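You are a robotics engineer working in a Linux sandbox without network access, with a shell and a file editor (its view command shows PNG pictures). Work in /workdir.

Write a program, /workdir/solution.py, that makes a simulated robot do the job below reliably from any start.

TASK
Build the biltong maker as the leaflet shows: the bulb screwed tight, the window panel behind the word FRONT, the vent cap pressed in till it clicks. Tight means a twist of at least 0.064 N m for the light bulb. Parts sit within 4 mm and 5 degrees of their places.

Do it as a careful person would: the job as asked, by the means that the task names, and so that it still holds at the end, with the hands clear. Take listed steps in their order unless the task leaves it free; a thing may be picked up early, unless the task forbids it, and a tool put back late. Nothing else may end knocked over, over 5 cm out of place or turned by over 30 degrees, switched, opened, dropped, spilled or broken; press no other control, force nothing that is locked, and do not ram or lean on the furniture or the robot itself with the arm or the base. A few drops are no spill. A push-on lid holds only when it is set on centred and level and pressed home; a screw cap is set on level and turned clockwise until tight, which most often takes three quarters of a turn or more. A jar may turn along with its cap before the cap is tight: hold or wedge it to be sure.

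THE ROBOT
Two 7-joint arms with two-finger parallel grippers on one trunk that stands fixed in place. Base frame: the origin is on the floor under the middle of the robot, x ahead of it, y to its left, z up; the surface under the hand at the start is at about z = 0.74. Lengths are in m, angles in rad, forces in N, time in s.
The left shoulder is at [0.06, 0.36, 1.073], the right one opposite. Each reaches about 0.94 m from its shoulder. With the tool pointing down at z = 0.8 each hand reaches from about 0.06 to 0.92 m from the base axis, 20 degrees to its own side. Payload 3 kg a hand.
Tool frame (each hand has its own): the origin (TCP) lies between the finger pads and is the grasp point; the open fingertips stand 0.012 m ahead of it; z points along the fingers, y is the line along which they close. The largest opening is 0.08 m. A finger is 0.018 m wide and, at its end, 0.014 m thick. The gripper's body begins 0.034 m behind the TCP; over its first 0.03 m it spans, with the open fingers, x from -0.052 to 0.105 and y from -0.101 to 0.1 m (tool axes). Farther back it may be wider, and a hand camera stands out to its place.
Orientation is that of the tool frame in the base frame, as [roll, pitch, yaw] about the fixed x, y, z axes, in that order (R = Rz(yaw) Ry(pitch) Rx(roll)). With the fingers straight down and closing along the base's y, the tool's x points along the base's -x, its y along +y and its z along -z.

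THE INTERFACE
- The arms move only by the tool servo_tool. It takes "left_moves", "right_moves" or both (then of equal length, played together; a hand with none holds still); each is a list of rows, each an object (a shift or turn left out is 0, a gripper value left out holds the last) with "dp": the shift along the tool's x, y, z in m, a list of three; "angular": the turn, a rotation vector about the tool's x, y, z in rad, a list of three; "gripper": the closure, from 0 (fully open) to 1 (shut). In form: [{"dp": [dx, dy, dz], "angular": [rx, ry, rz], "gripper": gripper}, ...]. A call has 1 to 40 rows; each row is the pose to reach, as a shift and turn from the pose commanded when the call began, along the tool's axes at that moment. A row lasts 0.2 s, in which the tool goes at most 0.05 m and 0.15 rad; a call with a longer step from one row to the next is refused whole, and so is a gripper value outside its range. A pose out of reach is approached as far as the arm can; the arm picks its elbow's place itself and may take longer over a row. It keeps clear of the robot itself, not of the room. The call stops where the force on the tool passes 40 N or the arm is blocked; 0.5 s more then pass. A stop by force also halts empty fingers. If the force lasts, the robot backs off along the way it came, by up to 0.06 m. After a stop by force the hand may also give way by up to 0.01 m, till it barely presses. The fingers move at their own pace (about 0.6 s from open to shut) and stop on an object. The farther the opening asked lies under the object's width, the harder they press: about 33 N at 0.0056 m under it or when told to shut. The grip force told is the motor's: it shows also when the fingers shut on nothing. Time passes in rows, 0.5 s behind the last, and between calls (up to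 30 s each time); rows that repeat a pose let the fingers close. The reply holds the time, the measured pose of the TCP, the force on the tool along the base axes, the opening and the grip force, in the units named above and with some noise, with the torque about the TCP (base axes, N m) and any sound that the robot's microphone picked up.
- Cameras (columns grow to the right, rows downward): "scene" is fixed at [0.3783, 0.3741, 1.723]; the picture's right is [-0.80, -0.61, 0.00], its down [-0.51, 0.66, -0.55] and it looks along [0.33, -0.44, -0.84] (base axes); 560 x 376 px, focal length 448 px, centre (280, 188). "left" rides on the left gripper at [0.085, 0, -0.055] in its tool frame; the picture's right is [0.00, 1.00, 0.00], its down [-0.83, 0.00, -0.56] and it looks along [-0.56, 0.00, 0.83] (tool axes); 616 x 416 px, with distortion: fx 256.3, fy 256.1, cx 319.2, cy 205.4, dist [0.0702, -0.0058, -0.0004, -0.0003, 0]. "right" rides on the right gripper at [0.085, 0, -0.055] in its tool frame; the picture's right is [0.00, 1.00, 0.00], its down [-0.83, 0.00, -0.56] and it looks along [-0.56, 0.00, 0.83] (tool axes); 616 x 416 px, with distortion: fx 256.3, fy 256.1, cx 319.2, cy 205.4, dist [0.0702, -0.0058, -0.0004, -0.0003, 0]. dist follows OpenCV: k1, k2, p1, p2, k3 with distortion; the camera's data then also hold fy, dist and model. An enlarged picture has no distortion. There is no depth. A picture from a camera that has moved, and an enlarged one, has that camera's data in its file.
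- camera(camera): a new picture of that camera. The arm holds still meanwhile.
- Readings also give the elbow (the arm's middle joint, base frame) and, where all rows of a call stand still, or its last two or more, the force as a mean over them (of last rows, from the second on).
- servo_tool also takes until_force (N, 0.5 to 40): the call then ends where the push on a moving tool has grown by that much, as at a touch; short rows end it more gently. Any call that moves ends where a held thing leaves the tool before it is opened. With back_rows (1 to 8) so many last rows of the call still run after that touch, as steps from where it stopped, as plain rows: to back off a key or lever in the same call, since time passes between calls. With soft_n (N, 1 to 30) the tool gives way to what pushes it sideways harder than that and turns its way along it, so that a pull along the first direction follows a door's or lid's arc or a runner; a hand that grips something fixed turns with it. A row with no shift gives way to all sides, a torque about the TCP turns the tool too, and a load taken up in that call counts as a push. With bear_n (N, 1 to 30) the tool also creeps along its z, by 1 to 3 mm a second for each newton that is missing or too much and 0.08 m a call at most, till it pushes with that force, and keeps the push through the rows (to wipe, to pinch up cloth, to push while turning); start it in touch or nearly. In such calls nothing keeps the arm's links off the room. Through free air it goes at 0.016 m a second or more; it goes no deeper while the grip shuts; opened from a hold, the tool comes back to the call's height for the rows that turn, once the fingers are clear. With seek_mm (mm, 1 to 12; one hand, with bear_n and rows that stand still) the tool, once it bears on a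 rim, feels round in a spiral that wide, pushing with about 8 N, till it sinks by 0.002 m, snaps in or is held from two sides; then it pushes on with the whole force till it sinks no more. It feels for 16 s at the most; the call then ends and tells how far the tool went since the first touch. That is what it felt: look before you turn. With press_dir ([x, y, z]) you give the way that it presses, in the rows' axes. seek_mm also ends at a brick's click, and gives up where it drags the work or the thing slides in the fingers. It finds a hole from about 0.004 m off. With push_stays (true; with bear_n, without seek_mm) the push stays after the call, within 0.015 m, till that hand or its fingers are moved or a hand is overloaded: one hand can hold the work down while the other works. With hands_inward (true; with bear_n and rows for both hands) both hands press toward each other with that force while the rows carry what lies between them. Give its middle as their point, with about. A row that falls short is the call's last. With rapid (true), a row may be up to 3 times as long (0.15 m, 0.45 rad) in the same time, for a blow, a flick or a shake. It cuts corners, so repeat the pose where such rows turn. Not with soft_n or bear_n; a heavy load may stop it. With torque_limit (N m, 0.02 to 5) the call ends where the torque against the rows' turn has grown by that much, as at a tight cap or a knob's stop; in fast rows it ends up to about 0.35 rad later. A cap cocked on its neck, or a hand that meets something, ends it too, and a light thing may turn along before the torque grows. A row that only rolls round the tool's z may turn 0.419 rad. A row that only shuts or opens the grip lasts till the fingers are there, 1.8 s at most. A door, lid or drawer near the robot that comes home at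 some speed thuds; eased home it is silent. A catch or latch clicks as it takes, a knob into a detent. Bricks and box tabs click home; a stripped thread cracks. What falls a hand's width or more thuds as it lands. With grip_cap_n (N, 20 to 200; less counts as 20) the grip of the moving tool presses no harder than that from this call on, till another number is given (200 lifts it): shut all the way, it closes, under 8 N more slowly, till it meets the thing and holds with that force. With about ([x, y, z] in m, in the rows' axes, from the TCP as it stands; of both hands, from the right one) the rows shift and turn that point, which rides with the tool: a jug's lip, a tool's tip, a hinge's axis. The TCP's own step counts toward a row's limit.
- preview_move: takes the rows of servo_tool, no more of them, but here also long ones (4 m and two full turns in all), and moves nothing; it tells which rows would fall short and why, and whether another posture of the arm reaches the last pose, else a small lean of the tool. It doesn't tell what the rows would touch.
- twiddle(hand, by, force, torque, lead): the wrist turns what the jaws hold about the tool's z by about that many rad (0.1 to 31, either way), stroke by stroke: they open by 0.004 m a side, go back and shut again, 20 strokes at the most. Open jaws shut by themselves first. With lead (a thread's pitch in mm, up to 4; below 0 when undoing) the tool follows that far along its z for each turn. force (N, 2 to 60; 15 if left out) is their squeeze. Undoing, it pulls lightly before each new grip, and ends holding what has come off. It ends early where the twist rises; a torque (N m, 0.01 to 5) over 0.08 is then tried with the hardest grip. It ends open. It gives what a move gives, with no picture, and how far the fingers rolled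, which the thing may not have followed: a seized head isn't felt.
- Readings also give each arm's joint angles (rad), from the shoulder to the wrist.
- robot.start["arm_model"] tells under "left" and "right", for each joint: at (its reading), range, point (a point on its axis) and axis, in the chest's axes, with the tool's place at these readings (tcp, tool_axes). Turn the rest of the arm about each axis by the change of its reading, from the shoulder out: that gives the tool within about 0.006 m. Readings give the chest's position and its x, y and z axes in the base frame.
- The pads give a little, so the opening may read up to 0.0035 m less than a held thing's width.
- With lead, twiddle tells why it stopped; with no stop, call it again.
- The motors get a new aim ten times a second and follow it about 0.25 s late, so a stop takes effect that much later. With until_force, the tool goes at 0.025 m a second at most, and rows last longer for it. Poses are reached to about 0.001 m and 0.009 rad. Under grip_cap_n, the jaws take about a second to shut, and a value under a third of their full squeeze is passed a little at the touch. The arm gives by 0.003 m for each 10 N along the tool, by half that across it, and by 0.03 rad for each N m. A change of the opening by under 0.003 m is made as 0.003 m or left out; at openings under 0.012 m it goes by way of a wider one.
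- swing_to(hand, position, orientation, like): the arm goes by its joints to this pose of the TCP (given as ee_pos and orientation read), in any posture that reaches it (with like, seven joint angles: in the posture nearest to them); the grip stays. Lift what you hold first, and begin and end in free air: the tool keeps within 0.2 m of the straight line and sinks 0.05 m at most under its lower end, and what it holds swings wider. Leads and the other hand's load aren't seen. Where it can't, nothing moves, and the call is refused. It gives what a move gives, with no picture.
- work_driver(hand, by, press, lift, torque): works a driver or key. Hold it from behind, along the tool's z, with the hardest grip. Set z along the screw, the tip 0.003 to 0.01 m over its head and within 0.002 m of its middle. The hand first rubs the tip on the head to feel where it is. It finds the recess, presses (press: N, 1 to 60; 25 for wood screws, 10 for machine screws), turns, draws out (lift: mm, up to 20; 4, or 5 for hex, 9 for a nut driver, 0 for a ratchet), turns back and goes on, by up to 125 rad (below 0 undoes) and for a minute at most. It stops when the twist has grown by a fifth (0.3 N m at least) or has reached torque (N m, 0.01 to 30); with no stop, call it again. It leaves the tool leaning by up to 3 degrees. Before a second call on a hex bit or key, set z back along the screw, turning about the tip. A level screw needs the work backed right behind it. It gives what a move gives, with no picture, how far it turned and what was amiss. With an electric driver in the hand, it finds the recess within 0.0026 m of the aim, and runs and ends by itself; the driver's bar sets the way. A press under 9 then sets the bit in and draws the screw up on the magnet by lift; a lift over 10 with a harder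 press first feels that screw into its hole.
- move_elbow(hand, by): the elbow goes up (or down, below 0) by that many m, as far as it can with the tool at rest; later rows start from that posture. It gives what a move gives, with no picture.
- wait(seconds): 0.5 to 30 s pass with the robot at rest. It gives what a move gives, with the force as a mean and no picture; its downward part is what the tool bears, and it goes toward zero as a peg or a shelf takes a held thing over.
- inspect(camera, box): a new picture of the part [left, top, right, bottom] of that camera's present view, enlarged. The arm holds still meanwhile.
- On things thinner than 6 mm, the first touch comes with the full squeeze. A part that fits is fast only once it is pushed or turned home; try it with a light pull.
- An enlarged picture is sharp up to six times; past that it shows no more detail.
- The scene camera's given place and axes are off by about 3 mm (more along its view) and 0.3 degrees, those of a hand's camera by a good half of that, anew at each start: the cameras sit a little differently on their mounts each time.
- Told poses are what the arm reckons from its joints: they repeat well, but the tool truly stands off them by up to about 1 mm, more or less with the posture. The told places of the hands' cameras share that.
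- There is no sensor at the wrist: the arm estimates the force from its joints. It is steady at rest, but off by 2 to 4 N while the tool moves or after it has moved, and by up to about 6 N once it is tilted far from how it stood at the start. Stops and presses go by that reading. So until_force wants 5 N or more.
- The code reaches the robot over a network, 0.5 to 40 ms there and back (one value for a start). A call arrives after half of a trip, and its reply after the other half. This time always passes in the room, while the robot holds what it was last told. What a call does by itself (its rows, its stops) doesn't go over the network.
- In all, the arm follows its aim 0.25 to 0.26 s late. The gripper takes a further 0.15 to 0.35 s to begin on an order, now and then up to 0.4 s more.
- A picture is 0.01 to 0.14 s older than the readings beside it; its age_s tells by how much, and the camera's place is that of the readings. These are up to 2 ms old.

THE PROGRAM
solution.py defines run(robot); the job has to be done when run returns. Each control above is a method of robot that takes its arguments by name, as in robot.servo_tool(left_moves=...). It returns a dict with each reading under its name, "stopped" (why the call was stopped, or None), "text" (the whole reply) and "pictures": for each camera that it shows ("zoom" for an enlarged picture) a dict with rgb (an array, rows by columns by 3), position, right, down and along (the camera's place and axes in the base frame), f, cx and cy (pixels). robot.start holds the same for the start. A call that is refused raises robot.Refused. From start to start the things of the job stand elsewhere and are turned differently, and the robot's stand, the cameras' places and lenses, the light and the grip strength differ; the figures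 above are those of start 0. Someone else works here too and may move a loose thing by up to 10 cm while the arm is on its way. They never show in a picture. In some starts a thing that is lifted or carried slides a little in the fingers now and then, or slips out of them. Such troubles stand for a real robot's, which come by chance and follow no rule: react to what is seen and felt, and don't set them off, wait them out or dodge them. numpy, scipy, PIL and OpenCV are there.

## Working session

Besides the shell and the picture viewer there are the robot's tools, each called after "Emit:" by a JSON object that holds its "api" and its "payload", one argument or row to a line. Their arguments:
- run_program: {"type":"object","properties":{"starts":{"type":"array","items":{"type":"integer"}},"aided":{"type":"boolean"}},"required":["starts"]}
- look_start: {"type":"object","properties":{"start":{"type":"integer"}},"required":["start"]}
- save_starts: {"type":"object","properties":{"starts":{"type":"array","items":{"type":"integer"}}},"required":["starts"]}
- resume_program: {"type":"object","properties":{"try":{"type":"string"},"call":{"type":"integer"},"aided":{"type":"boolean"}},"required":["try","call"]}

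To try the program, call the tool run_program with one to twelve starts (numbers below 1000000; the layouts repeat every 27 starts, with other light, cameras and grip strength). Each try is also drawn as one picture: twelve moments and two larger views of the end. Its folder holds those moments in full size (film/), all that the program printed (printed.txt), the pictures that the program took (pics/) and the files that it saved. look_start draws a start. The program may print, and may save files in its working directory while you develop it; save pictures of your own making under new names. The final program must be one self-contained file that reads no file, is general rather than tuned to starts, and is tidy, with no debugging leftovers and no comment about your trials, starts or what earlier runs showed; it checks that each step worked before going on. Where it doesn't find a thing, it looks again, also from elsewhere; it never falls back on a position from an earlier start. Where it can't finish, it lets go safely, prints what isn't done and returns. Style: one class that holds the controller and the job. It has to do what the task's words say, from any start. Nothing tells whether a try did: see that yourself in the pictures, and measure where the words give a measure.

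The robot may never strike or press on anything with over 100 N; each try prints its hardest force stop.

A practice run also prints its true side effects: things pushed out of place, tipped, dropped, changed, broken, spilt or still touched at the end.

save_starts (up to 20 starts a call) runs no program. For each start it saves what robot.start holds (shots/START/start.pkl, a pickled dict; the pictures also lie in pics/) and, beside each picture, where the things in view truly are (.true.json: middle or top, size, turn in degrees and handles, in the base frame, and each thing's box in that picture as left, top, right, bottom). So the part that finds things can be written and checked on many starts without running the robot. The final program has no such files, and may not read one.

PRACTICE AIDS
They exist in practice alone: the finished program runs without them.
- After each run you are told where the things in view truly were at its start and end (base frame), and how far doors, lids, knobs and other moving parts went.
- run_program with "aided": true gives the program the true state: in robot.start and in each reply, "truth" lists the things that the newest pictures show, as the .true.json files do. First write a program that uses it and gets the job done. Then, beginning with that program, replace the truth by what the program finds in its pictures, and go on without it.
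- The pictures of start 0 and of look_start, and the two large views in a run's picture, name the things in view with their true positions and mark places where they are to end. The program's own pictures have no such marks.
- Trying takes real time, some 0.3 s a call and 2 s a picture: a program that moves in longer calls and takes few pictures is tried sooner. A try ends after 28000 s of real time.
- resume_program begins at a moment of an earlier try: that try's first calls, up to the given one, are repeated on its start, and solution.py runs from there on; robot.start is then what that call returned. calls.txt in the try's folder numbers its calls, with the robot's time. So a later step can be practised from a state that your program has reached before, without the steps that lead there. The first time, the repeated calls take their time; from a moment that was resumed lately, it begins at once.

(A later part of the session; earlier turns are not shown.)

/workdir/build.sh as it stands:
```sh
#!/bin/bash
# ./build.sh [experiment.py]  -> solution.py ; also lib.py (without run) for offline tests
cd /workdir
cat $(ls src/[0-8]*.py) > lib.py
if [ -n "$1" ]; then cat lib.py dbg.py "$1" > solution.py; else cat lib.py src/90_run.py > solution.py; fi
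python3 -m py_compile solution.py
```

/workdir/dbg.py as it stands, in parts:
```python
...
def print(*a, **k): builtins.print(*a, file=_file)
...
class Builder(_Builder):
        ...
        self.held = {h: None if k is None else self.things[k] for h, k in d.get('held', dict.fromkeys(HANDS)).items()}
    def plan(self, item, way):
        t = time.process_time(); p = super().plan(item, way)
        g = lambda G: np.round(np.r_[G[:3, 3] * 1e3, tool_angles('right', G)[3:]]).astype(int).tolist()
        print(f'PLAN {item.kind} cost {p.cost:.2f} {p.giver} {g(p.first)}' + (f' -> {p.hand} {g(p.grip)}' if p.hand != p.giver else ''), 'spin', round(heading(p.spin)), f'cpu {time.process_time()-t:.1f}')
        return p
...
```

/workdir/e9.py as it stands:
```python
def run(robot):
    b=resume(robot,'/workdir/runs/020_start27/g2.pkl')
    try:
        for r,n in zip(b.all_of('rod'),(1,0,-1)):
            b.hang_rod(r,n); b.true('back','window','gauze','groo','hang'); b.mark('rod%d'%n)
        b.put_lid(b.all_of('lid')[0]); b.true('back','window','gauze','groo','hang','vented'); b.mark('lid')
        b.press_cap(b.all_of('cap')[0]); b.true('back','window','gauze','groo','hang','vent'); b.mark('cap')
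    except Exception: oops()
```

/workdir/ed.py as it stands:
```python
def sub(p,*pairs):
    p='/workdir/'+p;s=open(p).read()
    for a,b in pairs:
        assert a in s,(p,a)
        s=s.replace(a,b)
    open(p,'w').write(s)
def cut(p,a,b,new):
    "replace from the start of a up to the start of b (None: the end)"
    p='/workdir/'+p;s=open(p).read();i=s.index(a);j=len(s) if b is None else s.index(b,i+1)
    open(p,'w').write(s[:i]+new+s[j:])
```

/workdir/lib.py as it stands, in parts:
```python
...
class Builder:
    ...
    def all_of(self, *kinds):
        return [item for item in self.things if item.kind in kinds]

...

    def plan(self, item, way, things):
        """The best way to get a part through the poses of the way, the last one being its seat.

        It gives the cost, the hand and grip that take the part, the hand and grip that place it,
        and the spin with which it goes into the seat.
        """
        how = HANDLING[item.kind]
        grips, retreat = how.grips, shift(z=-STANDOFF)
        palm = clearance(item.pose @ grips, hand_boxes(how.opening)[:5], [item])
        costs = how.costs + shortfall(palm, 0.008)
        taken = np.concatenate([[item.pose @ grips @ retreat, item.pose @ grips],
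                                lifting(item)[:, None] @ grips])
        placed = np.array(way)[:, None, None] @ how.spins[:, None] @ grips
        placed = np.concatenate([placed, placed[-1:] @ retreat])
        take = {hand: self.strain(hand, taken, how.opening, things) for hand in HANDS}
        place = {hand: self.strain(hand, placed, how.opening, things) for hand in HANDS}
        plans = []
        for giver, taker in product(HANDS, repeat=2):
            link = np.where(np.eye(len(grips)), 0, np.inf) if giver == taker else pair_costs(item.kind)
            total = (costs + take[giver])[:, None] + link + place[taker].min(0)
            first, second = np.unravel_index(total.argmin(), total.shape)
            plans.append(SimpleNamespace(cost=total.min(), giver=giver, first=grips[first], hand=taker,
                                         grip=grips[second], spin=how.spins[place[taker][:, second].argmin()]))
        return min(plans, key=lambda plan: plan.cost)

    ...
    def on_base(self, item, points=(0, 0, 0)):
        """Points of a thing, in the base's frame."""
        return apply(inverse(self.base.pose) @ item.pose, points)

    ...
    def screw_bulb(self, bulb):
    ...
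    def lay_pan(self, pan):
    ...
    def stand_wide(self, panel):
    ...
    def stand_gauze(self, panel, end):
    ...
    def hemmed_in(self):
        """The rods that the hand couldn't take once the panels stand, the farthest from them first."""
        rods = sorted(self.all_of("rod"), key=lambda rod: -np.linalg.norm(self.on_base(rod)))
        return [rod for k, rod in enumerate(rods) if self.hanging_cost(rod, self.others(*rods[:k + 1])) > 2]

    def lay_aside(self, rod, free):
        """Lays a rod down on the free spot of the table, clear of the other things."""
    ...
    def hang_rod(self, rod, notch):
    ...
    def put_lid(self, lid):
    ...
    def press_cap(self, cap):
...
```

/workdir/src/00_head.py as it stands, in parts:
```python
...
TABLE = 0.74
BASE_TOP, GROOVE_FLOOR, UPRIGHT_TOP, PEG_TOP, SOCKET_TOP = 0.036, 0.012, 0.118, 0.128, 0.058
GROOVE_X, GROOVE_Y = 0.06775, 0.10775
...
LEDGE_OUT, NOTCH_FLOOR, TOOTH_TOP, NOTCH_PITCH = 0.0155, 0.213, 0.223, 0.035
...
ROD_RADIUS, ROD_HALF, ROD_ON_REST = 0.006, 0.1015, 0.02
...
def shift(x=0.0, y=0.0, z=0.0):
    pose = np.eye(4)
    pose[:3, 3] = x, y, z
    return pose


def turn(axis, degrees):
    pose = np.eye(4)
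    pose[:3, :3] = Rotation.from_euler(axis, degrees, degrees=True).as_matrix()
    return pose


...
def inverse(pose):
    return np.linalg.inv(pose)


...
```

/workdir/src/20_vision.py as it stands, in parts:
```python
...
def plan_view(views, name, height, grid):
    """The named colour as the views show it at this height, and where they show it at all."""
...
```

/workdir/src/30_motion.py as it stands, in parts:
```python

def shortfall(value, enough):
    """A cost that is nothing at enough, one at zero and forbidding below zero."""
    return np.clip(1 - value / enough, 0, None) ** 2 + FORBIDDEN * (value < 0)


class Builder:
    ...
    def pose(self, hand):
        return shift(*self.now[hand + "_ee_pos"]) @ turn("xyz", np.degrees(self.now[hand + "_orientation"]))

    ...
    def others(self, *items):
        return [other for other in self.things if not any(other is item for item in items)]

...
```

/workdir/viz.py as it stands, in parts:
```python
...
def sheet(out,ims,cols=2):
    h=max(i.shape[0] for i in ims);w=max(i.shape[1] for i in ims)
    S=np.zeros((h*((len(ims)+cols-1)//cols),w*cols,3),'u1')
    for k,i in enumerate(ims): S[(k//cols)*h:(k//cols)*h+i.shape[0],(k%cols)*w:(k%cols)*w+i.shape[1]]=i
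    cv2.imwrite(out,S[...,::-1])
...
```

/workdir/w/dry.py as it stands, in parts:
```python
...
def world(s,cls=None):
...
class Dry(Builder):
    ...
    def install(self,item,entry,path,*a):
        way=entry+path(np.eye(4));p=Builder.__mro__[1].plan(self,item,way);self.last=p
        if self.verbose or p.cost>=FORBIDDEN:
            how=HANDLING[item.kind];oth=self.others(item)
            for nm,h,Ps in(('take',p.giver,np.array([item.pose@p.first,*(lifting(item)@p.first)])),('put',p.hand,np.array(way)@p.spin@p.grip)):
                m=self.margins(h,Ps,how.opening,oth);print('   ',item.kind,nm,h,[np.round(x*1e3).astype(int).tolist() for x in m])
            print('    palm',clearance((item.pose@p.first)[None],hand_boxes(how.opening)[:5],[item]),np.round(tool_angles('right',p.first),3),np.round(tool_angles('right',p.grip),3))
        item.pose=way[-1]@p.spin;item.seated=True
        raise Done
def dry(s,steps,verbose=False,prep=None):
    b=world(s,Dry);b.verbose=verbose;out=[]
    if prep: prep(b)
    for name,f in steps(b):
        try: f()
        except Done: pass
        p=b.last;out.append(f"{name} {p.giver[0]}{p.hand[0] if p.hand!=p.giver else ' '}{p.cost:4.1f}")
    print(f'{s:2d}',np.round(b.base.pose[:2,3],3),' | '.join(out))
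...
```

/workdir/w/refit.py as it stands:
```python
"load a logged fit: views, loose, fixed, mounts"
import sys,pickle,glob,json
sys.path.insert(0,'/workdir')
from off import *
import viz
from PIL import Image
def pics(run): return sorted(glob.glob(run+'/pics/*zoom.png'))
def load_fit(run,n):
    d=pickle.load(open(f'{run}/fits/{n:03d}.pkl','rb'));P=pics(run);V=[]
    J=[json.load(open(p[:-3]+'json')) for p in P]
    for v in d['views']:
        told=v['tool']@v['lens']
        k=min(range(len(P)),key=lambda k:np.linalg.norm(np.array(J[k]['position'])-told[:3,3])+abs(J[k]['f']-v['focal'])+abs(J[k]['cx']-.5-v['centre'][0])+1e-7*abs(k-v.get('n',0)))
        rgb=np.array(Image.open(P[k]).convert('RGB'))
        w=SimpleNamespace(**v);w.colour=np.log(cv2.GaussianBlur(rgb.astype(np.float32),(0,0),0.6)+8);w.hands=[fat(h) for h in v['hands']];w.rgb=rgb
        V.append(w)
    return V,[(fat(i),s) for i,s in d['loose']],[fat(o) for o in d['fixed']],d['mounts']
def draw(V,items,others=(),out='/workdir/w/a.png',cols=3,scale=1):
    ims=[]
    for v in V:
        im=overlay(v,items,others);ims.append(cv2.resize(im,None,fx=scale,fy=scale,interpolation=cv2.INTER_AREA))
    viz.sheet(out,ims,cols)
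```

```bash
cd /workdir && python3 - <<'EOF'
from ed import *
sub('src/30_motion.py',("def shortfall(",'''def wide_seat(end):
    """The seat of the back panel (1) or the window (-1) in the base's frame."""
    return shift(end * GROOVE_X, 0, GROOVE_FLOOR) @ turn("z", -90 * end)


def gauze_seat(end):
    return shift(0, end * GROOVE_Y, GROOVE_FLOOR) @ turn("z", 90 + 90 * end)


def rod_seat(notch):
    return shift(notch * NOTCH_PITCH, 0, GROOVE_FLOOR + NOTCH_FLOOR + ROD_RADIUS)


def shortfall('''))
sub('dbg.py',("def plan(self, item, way):","def plan(self, item, way, things):"),("super().plan(item, way)","super().plan(item, way, things)"))
sub('w/dry.py',("plan(self,item,way)","plan(self,item,way,self.others(item))"),("item.seated=True","item.seat=inverse(self.base.pose)@item.pose"))
cut('w/dry.py','def dry(',None,'''def _fetch(self,item,entry,path):
    try: self.install(item,entry,lambda g:path)
    except Done: pass
    item.seat=None;raise Done
Dry.fetch=_fetch
Dry.plan=Builder.__mro__[1].plan
def dry(s,verbose=False,prep=None):
    b=world(s,Dry);b.verbose=verbose;out=[]
    if prep: prep(b)
    for name,f in steps(b):
        try: f()
        except Done: pass
        p=b.last;out.append(f"{name} {p.giver[0]}{p.hand[0] if p.hand!=p.giver else ' '}{p.cost:4.1f}")
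    print(f'{s:2d}',np.round(b.base.pose[:2,3],3),'|'.join(out),flush=True)
def steps(b):
    A=lambda k,i=0:b.all_of(k)[i];free=A('pan').pose
    yield 'bulb',lambda:b.screw_bulb(A('bulb'))
    yield 'pan',lambda:b.lay_pan(A('pan'))
    for r in b.hemmed_in(): yield 'as',lambda:b.lay_aside(r,free)
    yield from [('back',lambda:b.stand_wide(A('back'))),('win',lambda:b.stand_wide(A('window'))),
       ('gR',lambda:b.stand_gauze(A('gauze'),-1)),('gL',lambda:b.stand_gauze(A('gauze',1),1))]
    for r,n in zip(sorted(b.all_of('rod'),key=lambda r:-np.linalg.norm(b.on_base(r))),(1,0,-1)): yield 'r',lambda:b.hang_rod(r,n)
    yield 'lid',lambda:b.put_lid(A('lid'))
    yield 'cap',lambda:b.press_cap(A('cap'))
if __name__=='__main__':
    for s in map(int,sys.argv[1:]): dry(s,len(sys.argv)==2)
''')
EOF
./build.sh e9.py; cd w; (time python3 dry.py 0 1 2 3 4 5 8 12 13 14 > d1.txt) 2>&1 | tail -5 & python3 dry.py 16 17 18 19 20 21 22 23 24 25 26 > d2.txt; wait; cat d1.txt d2.txt | cut -c1-250
```

```text
real	1m11.441s
user	1m5.387s
sys	0m5.215s
    rod take right [[68, 80], [30, 50], [1, 50]]
    rod put right [[130, 120, 118, 118, 122, 121, 118], [48, 32, 23, 23, 15, 10, -2], [36, 22, 13, 13, 4, 3, 4]]
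    palm [0.03598865] [ -0.002   0.      0.007  90.    -15.      0.   ] [ -0.002   0.      0.007  90.    -15.      0.   ]
    rod take right [[44, 56], [9, 10], [6, 50]]
    rod put right [[0, 4, 5, 6, 1, 1, 1], [48, 32, 23, 23, 15, 10, -2], [35, 21, 12, 12, 4, 3, 1]]
    palm [0.03598865] [ -0.002   0.      0.007  90.    -15.      0.   ] [ -0.002   0.      0.007  90.    -15.      0.   ]
 0 [ 0.695 -0.12 ] bulb r  0.0|pan r  0.0|as r  1.6|back l  0.6|win l  0.1|gR lr 1.4|gL l  0.1|r r 101.9|r r  0.1|r r 103.2|lid r  0.0|cap r  0.0
    rod take right [[76, 87], [29, 50], [2, 50]]
    rod put right [[21, 32, 34, 37, 28, 28, 29], [48, 32, 23, 23, 15, 10, -2], [36, 22, 13, 13, 4, 3, 4]]
    palm [0.03598865] [ -0.002   0.      0.007  90.    -15.      0.   ] [ -0.002   0.      0.007  90.    -15.      0.   ]
    rod take left [[54, 63], [10, 11], [3, 50]]
    rod put left [[59, 53, 55, 52, 65, 67, 69], [50, 50, 47, 47, 39, 34, 22], [26, 12, 4, 4, 4, 4, -2]]
    palm [0.03248865] [ -0.001   0.      0.004 -90.     15.     -0.   ] [ -0.001   0.      0.004 -90.     15.     -0.   ]
 1 [0.745 0.03 ] bulb l  0.0|pan r  0.0|as r  1.5|back l  0.7|win l  0.0|gR l  0.7|gL l  0.1|r r 102.0|r l  0.3|r l 103.3|lid r  0.2|cap l  0.2
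    rod take right [[99, 108], [-4, -4], [5, 30]]
    rod put right [[65, 57], [50, 27], [22, 2]]
    palm [0.037] [ 0.     0.09   0.008 90.     0.    -0.   ] [ 0.     0.09   0.008 90.     0.    -0.   ]
    rod take right [[56, 71], [36, 50], [2, 40]]
    rod put right [[130, 120, 118, 118, 122, 121, 118], [48, 32, 23, 23, 15, 10, -2], [36, 22, 13, 13, 4, 3, 4]]
    palm [0.037] [ 0.     0.     0.008 90.     0.    -0.   ] [ 0.     0.     0.008 90.     0.    -0.   ]
    rod take right [[75, 87], [13, 13], [9, 50]]
    rod put right [[139, 150, 149, 149, 148, 148, 149], [50, 50, 47, 47, 39, 34, 22], [26, 12, 4, 4, 4, 4, -2]]
    palm [0.0335] [ 0.     0.     0.004 90.     0.    -0.   ] [ 0.     0.     0.004 90.     0.    -0.   ]
 2 [ 0.695 -0.12 ] bulb r  0.0|pan r  0.0|as r  1.2|as r 102.8|back l  0.4|win l  0.0|gR r  1.2|gL l  0.1|r r 101.8|r r  0.6|r r 103.1|lid r  0.0|cap r  0.0
    rod take right [[67, 79], [45, 50], [1, 50]]
    rod put right [[130, 120, 118, 118, 122, 121, 118], [48, 32, 23, 23, 15, 10, -2], [36, 22, 13, 13, 4, 3, 4]]
    palm [0.03598865] [ -0.002   0.      0.007  90.    -15.      0.   ] [ -0.002   0.      0.007  90.    -15.      0.   ]
    rod take right [[77, 89], [2, 3], [12, 50]]
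    rod put right [[82, 93, 95, 97, 91, 91, 94], [48, 32, 23, 23, 15, 10, -2], [35, 21, 12, 12, 4, 3, 1]]
    palm [0.037] [ 0.     0.     0.008 90.     0.    -0.   ] [ 0.     0.     0.008 90.     0.    -0.   ]
 3 [ 0.695 -0.12 ] bulb r  0.0|pan r  0.0|as r  1.2|back r  0.4|win l  0.0|gR r  0.3|gL l  0.1|r r 101.9|r r  0.1|r r 102.7|lid r  0.0|cap r  0.0
    rod take right [[71, 83], [29, 50], [1, 43]]
    rod put right [[111, 121, 122, 121, 118, 118, 120], [48, 32, 23, 23, 15, 10, -2], [36, 22, 13, 13, 4, 3, 4]]
    palm [0.037] [ 0.     0.     0.008 90.     0.    -0.   ] [ 0.     0.     0.008 90.     0.    -0.   ]
    rod take right [[77, 89], [7, 7], [12, 50]]
    rod put right [[75, 87, 89, 92, 84, 85, 87], [48, 29, 20, 20, 15, 10, -2], [35, 18, 10, 10, 4, 3, 1]]
    palm [0.037] [ 0.    -0.03   0.008 90.     0.    -0.   ] [ 0.    -0.03   0.008 90.     0.    -0.   ]
 4 [ 0.695 -0.07 ] bulb r  0.0|pan r  0.0|as r  1.3|back r  0.4|win l  0.0|gR r  0.3|gL l  0.1|r r 101.8|r r  0.1|r r 102.4|lid r  0.0|cap r  0.0
    rod take right [[48, 58], [-2, -2], [6, 39]]
    rod put right [[62, 54], [50, 37], [21, 2]]
    palm [0.03598865] [ -0.002   0.      0.007  90.    -15.      0.   ] [ -0.002   0.      0.007  90.    -15.      0.   ]
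    rod take right [[54, 59], [37, 50], [2, 41]]
    rod put right [[130, 120, 118, 118, 122, 121, 118], [48, 32, 23, 23, 15, 10, -2], [36, 22, 13, 13, 4, 3, 4]]
    palm [0.03598865] [ -0.002   0.      0.007  90.    -15.      0.   ] [ -0.002   0.      0.007  90.    -15.      0.   ]
    rod take right [[75, 87], [22, 22], [12, 50]]
    rod put right [[82, 93, 95, 97, 91, 91, 94], [48, 32, 23, 23, 15, 10, -2], [35, 21, 12, 12, 4, 3, 1]]
    palm [0.037] [ 0.     0.     0.008 90.     0.    -0.   ] [ 0.     0.     0.008 90.     0.    -0.   ]
 5 [ 0.695 -0.12 ] bulb r  0.0|pan r  0.0|as r  1.3|as r 102.0|back r  0.4|win l  0.0|gR r  0.3|gL l  0.1|r r 101.9|r r  0.5|r r 102.1|lid r  0.0|cap r  0.1
    rod take right [[63, 72], [-13, -5], [6, 36]]
    rod put right [[80, 73], [50, 30], [31, 1]]
    palm [0.03598865] [ -0.002   0.      0.007  90.    -15.      0.   ] [ -0.002   0.      0.007  90.    -15.      0.   ]
    rod take right [[73, 84], [30, 50], [1, 50]]
    rod put right [[88, 99, 101, 104, 96, 95, 97], [48, 32, 23, 23, 15, 10, -2], [36, 22, 13, 13, 4, 3, 4]]
    palm [0.03598865] [ -0.002   0.      0.007  90.    -15.      0.   ] [ -0.002   0.      0.007  90.    -15.      0.   ]
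    rod take right [[87, 97], [10, 11], [12, 50]]
    rod put right [[44, 57, 59, 62, 52, 52, 55], [48, 32, 23, 23, 15, 10, -2], [35, 21, 12, 12, 4, 3, 1]]
    palm [0.037] [ 0.     0.     0.008 90.     0.    -0.   ] [ 0.     0.     0.008 90.     0.    -0.   ]
 8 [ 0.695 -0.02 ] bulb l  0.0|pan r  0.0|as r 105.0|back l  0.2|win l  0.0|gR l  0.7|gL l  0.1|r r 101.9|r r  0.5|r r 102.1|lid r  0.0|cap r  0.0
    rod take right [[69, 77], [0, -2], [1, 35]]
    rod put right [[84, 78], [44, 30], [31, 1]]
    palm [0.03598865] [ -0.002   0.      0.007  90.    -15.      0.   ] [ -0.002   0.      0.007  90.    -15.      0.   ]
    rod take right [[78, 89], [30, 50], [1, 50]]
    rod put right [[45, 55, 57, 60, 52, 51, 53], [48, 32, 23, 23, 15, 10, -2], [36, 22, 13, 13, 4, 3, 4]]
    palm [0.03598865] [ -0.002   0.      0.007  90.    -15.      0.   ] [ -0.002   0.      0.007  90.    -15.      0.   ]
    rod take left [[70, 78], [3, 3], [6, 50]]
    rod put left [[35, 27, 29, 26, 40, 43, 45], [50, 50, 50, 50, 42, 37, 25], [30, 15, 6, 6, 4, 4, -2]]
    palm [0.03598865] [ -0.002   0.      0.007 -90.     15.     -0.   ] [ -0.002   0.      0.007 -90.     15.     -0.   ]
12 [ 0.745 -0.02 ] bulb r  0.0|pan r  0.0|as r 102.2|back l  0.6|win l  0.1|gR lr 1.2|gL l  0.1|r r 101.9|r l  0.6|r l 103.9|lid r  0.2|cap l  0.2
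    rod take right [[65, 78], [48, 50], [2, 50]]
    rod put right [[66, 75, 77, 80, 73, 73, 74], [48, 32, 23, 23, 15, 10, -2], [36, 22, 13, 13, 4, 3, 4]]
    palm [0.03598865] [ -0.002   0.      0.007  90.    -15.      0.   ] [ -0.002   0.      0.007  90.    -15.      0.   ]
    rod take right [[57, 67], [3, 3], [6, 45]]
    rod put right [[86, 98, 100, 102, 95, 95, 97], [50, 50, 48, 48, 42, 37, 25], [30, 12, 4, 4, 4, 4, -2]]
    palm [0.03598865] [ -0.002  -0.03    0.007  90.    -15.      0.   ] [ -0.002  -0.03    0.007  90.    -15.      0.   ]
13 [ 0.745 -0.07 ] bulb r  0.0|pan r  0.0|as r  2.2|back lr 1.0|win l  0.1|gR lr 1.5|gL l  0.7|r r 101.9|r r  0.1|r r 104.1|lid r  0.1|cap r  0.2
    rod take right [[84, 91], [1, 5], [-5, 21]]
    rod put right [[79, 72], [50, 27], [31, 1]]
    palm [0.03598865] [ -0.002   0.09    0.007  90.    -15.      0.   ] [ -0.002   0.09    0.007  90.    -15.      0.   ]
    rod take right [[71, 83], [29, 50], [1, 50]]
    rod put right [[88, 99, 101, 104, 96, 95, 97], [48, 32, 23, 23, 15, 10, -2], [36, 22, 13, 13, 4, 3, 4]]
    palm [0.03598865] [ -0.002   0.      0.007  90.    -15.      0.   ] [ -0.002   0.      0.007  90.    -15.      0.   ]
    rod take left [[63, 72], [3, 3], [6, 50]]
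    rod put left [[76, 69, 71, 67, 83, 85, 87], [50, 50, 50, 50, 42, 37, 25], [30, 15, 6, 6, 4, 4, -2]]
    palm [0.03598865] [ -0.002   0.      0.007 -90.     15.     -0.   ] [ -0.002   0.      0.007 -90.     15.     -0.   ]
14 [ 0.695 -0.02 ] bulb l  0.0|pan r  0.0|as r 108.4|back l  0.2|win l  0.0|gR l  0.7|gL l  0.1|r r 101.9|r r  0.1|r l 103.9|lid r  0.0|cap r  0.0
    rod take right [[77, 88], [30, 50], [1, 50]]
    rod put right [[45, 55, 57, 60, 52, 51, 53], [48, 32, 23, 23, 15, 10, -2], [36, 22, 13, 13, 4, 3, 4]]
    palm [0.03598865] [ -0.002   0.      0.007  90.    -15.      0.   ] [ -0.002   0.      0.007  90.    -15.      0.   ]
    rod take left [[66, 75], [13, 13], [3, 50]]
    rod put left [[36, 29, 31, 27, 41, 44, 46], [50, 50, 47, 47, 39, 34, 22], [26, 12, 4, 4, 4, 4, -2]]
    palm [0.03248865] [ -0.001   0.      0.004 -90.     15.     -0.   ] [ -0.001   0.      0.004 -90.     15.     -0.   ]
16 [ 0.745 -0.02 ] bulb r  0.0|pan r  0.0|as r  1.3|back l  0.6|win l  0.0|gR lr 1.4|gL l  0.1|r r 101.9|r r  0.3|r l 103.3|lid r  0.2|cap l  0.2
    rod take right [[67, 80], [29, 50], [1, 50]]
    rod put right [[63, 75, 77, 80, 71, 70, 72], [48, 32, 23, 23, 15, 10, -2], [36, 22, 13, 13, 4, 3, 4]]
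    palm [0.03598865] [ -0.002   0.      0.007  90.    -15.      0.   ] [ -0.002   0.      0.007  90.    -15.      0.   ]
    rod take left [[79, 91], [1, 2], [1, 50]]
    rod put left [[72, 65, 67, 65, 79, 81, 83], [48, 39, 30, 30, 15, 10, -2], [33, 27, 18, 18, 4, 3, 1]]
    palm [0.037] [  0.      0.06    0.008 -90.      0.     -0.   ] [  0.      0.06    0.008 -90.      0.     -0.   ]
17 [0.695 0.03 ] bulb l  0.0|pan r  0.0|as l  1.7|back l  0.1|win l  0.0|gR l  0.3|gL l  0.1|r r 101.9|r l  0.1|r l 103.5|lid r  0.1|cap r  0.2
    rod take right [[77, 88], [29, 50], [1, 50]]
    rod put right [[66, 75, 77, 79, 73, 73, 74], [48, 32, 23, 23, 15, 10, -2], [36, 22, 13, 13, 4, 3, 4]]
    palm [0.03598865] [ -0.002   0.      0.007  90.    -15.      0.   ] [ -0.002   0.      0.007  90.    -15.      0.   ]
    rod take right [[54, 64], [7, 8], [3, 50]]
    rod put right [[76, 87, 89, 91, 84, 84, 86], [50, 50, 47, 47, 39, 34, 22], [26, 12, 4, 4, 4, 4, -2]]
    palm [0.03248865] [ -0.001   0.      0.004  90.    -15.      0.   ] [ -0.001   0.      0.004  90.    -15.      0.   ]
18 [ 0.745 -0.07 ] bulb r  0.0|pan r  0.0|as r  2.0|back r  0.6|win l  0.1|gR lr 1.2|gL l  0.1|r r 101.9|r r  0.1|r r 103.4|lid r  0.1|cap r  0.2
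    rod take right [[62, 75], [33, 50], [2, 50]]
    rod put right [[88, 99, 101, 104, 96, 95, 97], [48, 32, 23, 23, 15, 10, -2], [36, 22, 13, 13, 4, 3, 4]]
    palm [0.03598865] [ -0.002   0.      0.007  90.    -15.      0.   ] [ -0.002   0.      0.007  90.    -15.      0.   ]
    rod take right [[89, 99], [1, 1], [12, 50]]
    rod put right [[43, 57, 59, 62, 52, 52, 55], [48, 32, 23, 23, 15, 10, -2], [35, 21, 12, 12, 4, 3, 1]]
    palm [0.037] [ 0.     0.     0.008 90.     0.    -0.   ] [ 0.     0.     0.008 90.     0.    -0.   ]
19 [ 0.695 -0.02 ] bulb l  0.0|pan r  0.0|as r  1.2|back l  0.2|win l  0.0|gR l  0.7|gL l  0.1|r r 101.9|r r  0.1|r r 102.9|lid r  0.0|cap r  0.0
    rod take right [[69, 81], [30, 50], [1, 50]]
    rod put right [[88, 99, 101, 104, 96, 95, 97], [48, 32, 23, 23, 15, 10, -2], [36, 22, 13, 13, 4, 3, 4]]
    palm [0.03598865] [ -0.002   0.      0.007  90.    -15.      0.   ] [ -0.002   0.      0.007  90.    -15.      0.   ]
    rod take left [[85, 96], [2, 3], [1, 50]]
    rod put left [[52, 44, 46, 43, 59, 61, 63], [48, 39, 30, 30, 15, 10, -2], [33, 27, 18, 18, 4, 3, 1]]
    palm [0.037] [  0.      0.06    0.008 -90.      0.     -0.   ] [  0.      0.06    0.008 -90.      0.     -0.   ]
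20 [ 0.695 -0.02 ] bulb l  0.0|pan r  0.0|as r  1.7|back l  0.2|win l  0.0|gR l  0.7|gL l  0.1|r r 101.9|r r  0.1|r l 103.3|lid r  0.0|cap l  0.2
    rod take right [[77, 88], [30, 50], [1, 50]]
    rod put right [[45, 55, 57, 60, 52, 52, 53], [48, 32, 23, 23, 15, 10, -2], [36, 22, 13, 13, 4, 3, 4]]
    palm [0.03598865] [ -0.002   0.      0.007  90.    -15.      0.   ] [ -0.002   0.      0.007  90.    -15.      0.   ]
    rod take right [[91, 101], [25, 27], [13, 50]]
    rod put right [[12, 24, 26, 29, 21, 21, 23], [48, 29, 20, 20, 15, 10, -2], [36, 19, 10, 10, 4, 3, 1]]
    palm [0.037] [ 0.    -0.03   0.008 90.     0.    -0.   ] [ 0.    -0.03   0.008 90.     0.    -0.   ]
21 [ 0.745 -0.02 ] bulb r  0.0|pan r  0.0|as r  2.1|back l  1.0|win l  0.1|gR lr 1.4|gL l  0.1|r r 101.9|r l  0.6|r r 102.2|lid r  0.2|cap l  0.2
    rod take right [[66, 78], [29, 50], [1, 50]]
    rod put right [[63, 75, 76, 80, 70, 70, 72], [48, 32, 23, 23, 15, 10, -2], [36, 22, 13, 13, 4, 3, 4]]
    palm [0.03598865] [ -0.002   0.      0.007  90.    -15.      0.   ] [ -0.002   0.      0.007  90.    -15.      0.   ]
    rod take left [[51, 61], [4, 4], [3, 42]]
    rod put left [[115, 109, 111, 108, 122, 124, 126], [50, 50, 50, 50, 39, 34, 22], [26, 15, 6, 6, 4, 4, -2]]
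    palm [0.03248865] [ -0.001   0.03    0.004 -90.     15.     -0.   ] [ -0.001   0.03    0.004 -90.     15.     -0.   ]
22 [0.695 0.03 ] bulb l  0.0|pan r  0.0|as r  2.1|back l  0.1|win l  0.0|gR l  0.3|gL l  0.1|r r 101.9|r l  0.1|r l 103.9|lid r  0.1|cap l  0.0
    rod take right [[77, 88], [29, 50], [1, 50]]
    rod put right [[45, 55, 57, 60, 52, 52, 53], [48, 32, 23, 23, 15, 10, -2], [36, 22, 13, 13, 4, 3, 4]]
    palm [0.03598865] [ -0.002   0.      0.007  90.    -15.      0.   ] [ -0.002   0.      0.007  90.    -15.      0.   ]
    rod take left [[67, 75], [15, 16], [3, 50]]
    rod put left [[36, 29, 31, 27, 41, 44, 46], [50, 50, 47, 47, 39, 34, 22], [26, 12, 4, 4, 4, 4, -2]]
    palm [0.03248865] [ -0.001   0.      0.004 -90.     15.     -0.   ] [ -0.001   0.      0.004 -90.     15.     -0.   ]
23 [ 0.745 -0.02 ] bulb r  0.0|pan r  0.0|as r  1.2|back lr 1.0|win l  0.0|gR lr 1.5|gL l  0.1|r r 101.9|r r  0.3|r l 103.3|lid r  0.2|cap r  0.2
    rod take right [[79, 90], [29, 50], [1, 50]]
    rod put right [[130, 120, 118, 118, 122, 121, 118], [48, 32, 23, 23, 15, 10, -2], [36, 22, 13, 13, 4, 3, 4]]
    palm [0.03598865] [ -0.002   0.      0.007  90.    -15.      0.   ] [ -0.002   0.      0.007  90.    -15.      0.   ]
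    rod take right [[80, 91], [8, 8], [9, 50]]
    rod put right [[60, 71, 73, 76, 69, 69, 72], [48, 39, 30, 30, 15, 10, -2], [33, 27, 18, 18, 4, 3, 1]]
    palm [0.037] [ 0.     0.06   0.008 90.     0.    -0.   ] [ 0.     0.06   0.008 90.     0.    -0.   ]
24 [ 0.695 -0.12 ] bulb r  0.0|pan r  0.0|as r  1.2|back r  0.4|win l  0.0|gR r  0.3|gL l  0.1|r r 101.9|r r  0.1|r r 102.6|lid r  0.0|cap r  0.0
    rod take right [[69, 77], [-1, -2], [1, 35]]
    rod put right [[82, 76], [50, 29], [31, 1]]
    palm [0.03598865] [ -0.002   0.      0.007  90.    -15.      0.   ] [ -0.002   0.      0.007  90.    -15.      0.   ]
    rod take right [[76, 87], [29, 50], [1, 50]]
    rod put right [[45, 55, 57, 60, 52, 52, 53], [48, 32, 23, 23, 15, 10, -2], [36, 22, 13, 13, 4, 3, 4]]
    palm [0.03598865] [ -0.002   0.      0.007  90.    -15.      0.   ] [ -0.002   0.      0.007  90.    -15.      0.   ]
    rod take left [[70, 78], [3, 3], [6, 50]]
    rod put left [[35, 28, 30, 26, 41, 43, 45], [50, 50, 50, 50, 42, 37, 25], [30, 15, 6, 6, 4, 4, -2]]
    palm [0.03598865] [ -0.002   0.      0.007 -90.     15.     -0.   ] [ -0.002   0.      0.007 -90.     15.     -0.   ]
25 [ 0.745 -0.02 ] bulb r  0.0|pan r  0.0|as r 102.3|back r  1.0|win l  0.0|gR r  1.4|gL l  0.1|r r 101.9|r r  0.3|r l 104.0|lid r  0.2|cap l  0.2
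    rod take right [[60, 60], [23, 50], [1, 50]]
    rod put right [[84, 92, 94, 96, 91, 91, 93], [48, 32, 23, 23, 15, 10, -2], [36, 22, 13, 13, 4, 3, 4]]
    palm [0.03598865] [ -0.002   0.      0.007  90.    -15.      0.   ] [ -0.002   0.      0.007  90.    -15.      0.   ]
    rod take right [[87, 97], [4, 5], [12, 50]]
    rod put right [[36, 46, 48, 50, 45, 45, 47], [48, 32, 23, 23, 15, 10, -2], [35, 21, 12, 12, 4, 3, 1]]
    palm [0.037] [ 0.     0.     0.008 90.     0.    -0.   ] [ 0.     0.     0.008 90.     0.    -0.   ]
26 [ 0.745 -0.12 ] bulb r  0.0|pan r  0.0|as r  1.2|back lr 1.0|win l  0.1|gR lr 1.2|gL lr 1.1|r r 101.9|r r  0.1|r r 102.5|lid r  0.0|cap r  0.0
```

```bash
cd /workdir/w && ls ../runs; cat > pv.py <<'EOF'
from refit import *
ims=[]
for run in sys.argv[1:]:
    V,_,_,_=load_fit('/workdir/runs/'+run,1);V=V[6:]
    xs,ys=np.arange(1.1,0.35,-0.002),np.arange(0.75,-0.9,-0.002)
    grid=np.dstack(np.meshgrid(xs,ys,indexing='ij'))
    t=plan_view(V,'table',TABLE,grid)
    im=np.dstack([t*255]*3).astype('u1').copy()
    for x in np.arange(.4,1.1,.1): cv2.line(im,(0,int((1.1-x)/.002)),(20,int((1.1-x)/.002)),(255,0,0));cv2.putText(im,'%.1f'%x,(22,int((1.1-x)/.002)),0,.4,(255,0,0))
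    for y in np.arange(-.8,.8,.1): cv2.putText(im,'%.1f'%y,(int((.75-y)/.002)-10,370),0,.4,(255,0,0))
    ims.append(im)
viz.sheet('/workdir/w/a.png',ims,2)
EOF
python3 pv.py $(cd ../runs; ls -d */fits | cut -d/ -f1 | grep -E "start(33|42|53)|012_" | tail -4)
```

```text
002_start1
004_start0
005_start0
006_start0
007_start0
008_start0
009_start27
009_start28
009_start31
009_start33
009_start34
009_start36
010_start27
010_start33
010_start53
011_start33
012_start27
012_start33
012_start42
012_start53
013_start27
014_start27
015_start27
016_start27
017_start27
018_start27
019_start27
020_start27
021_start27
```

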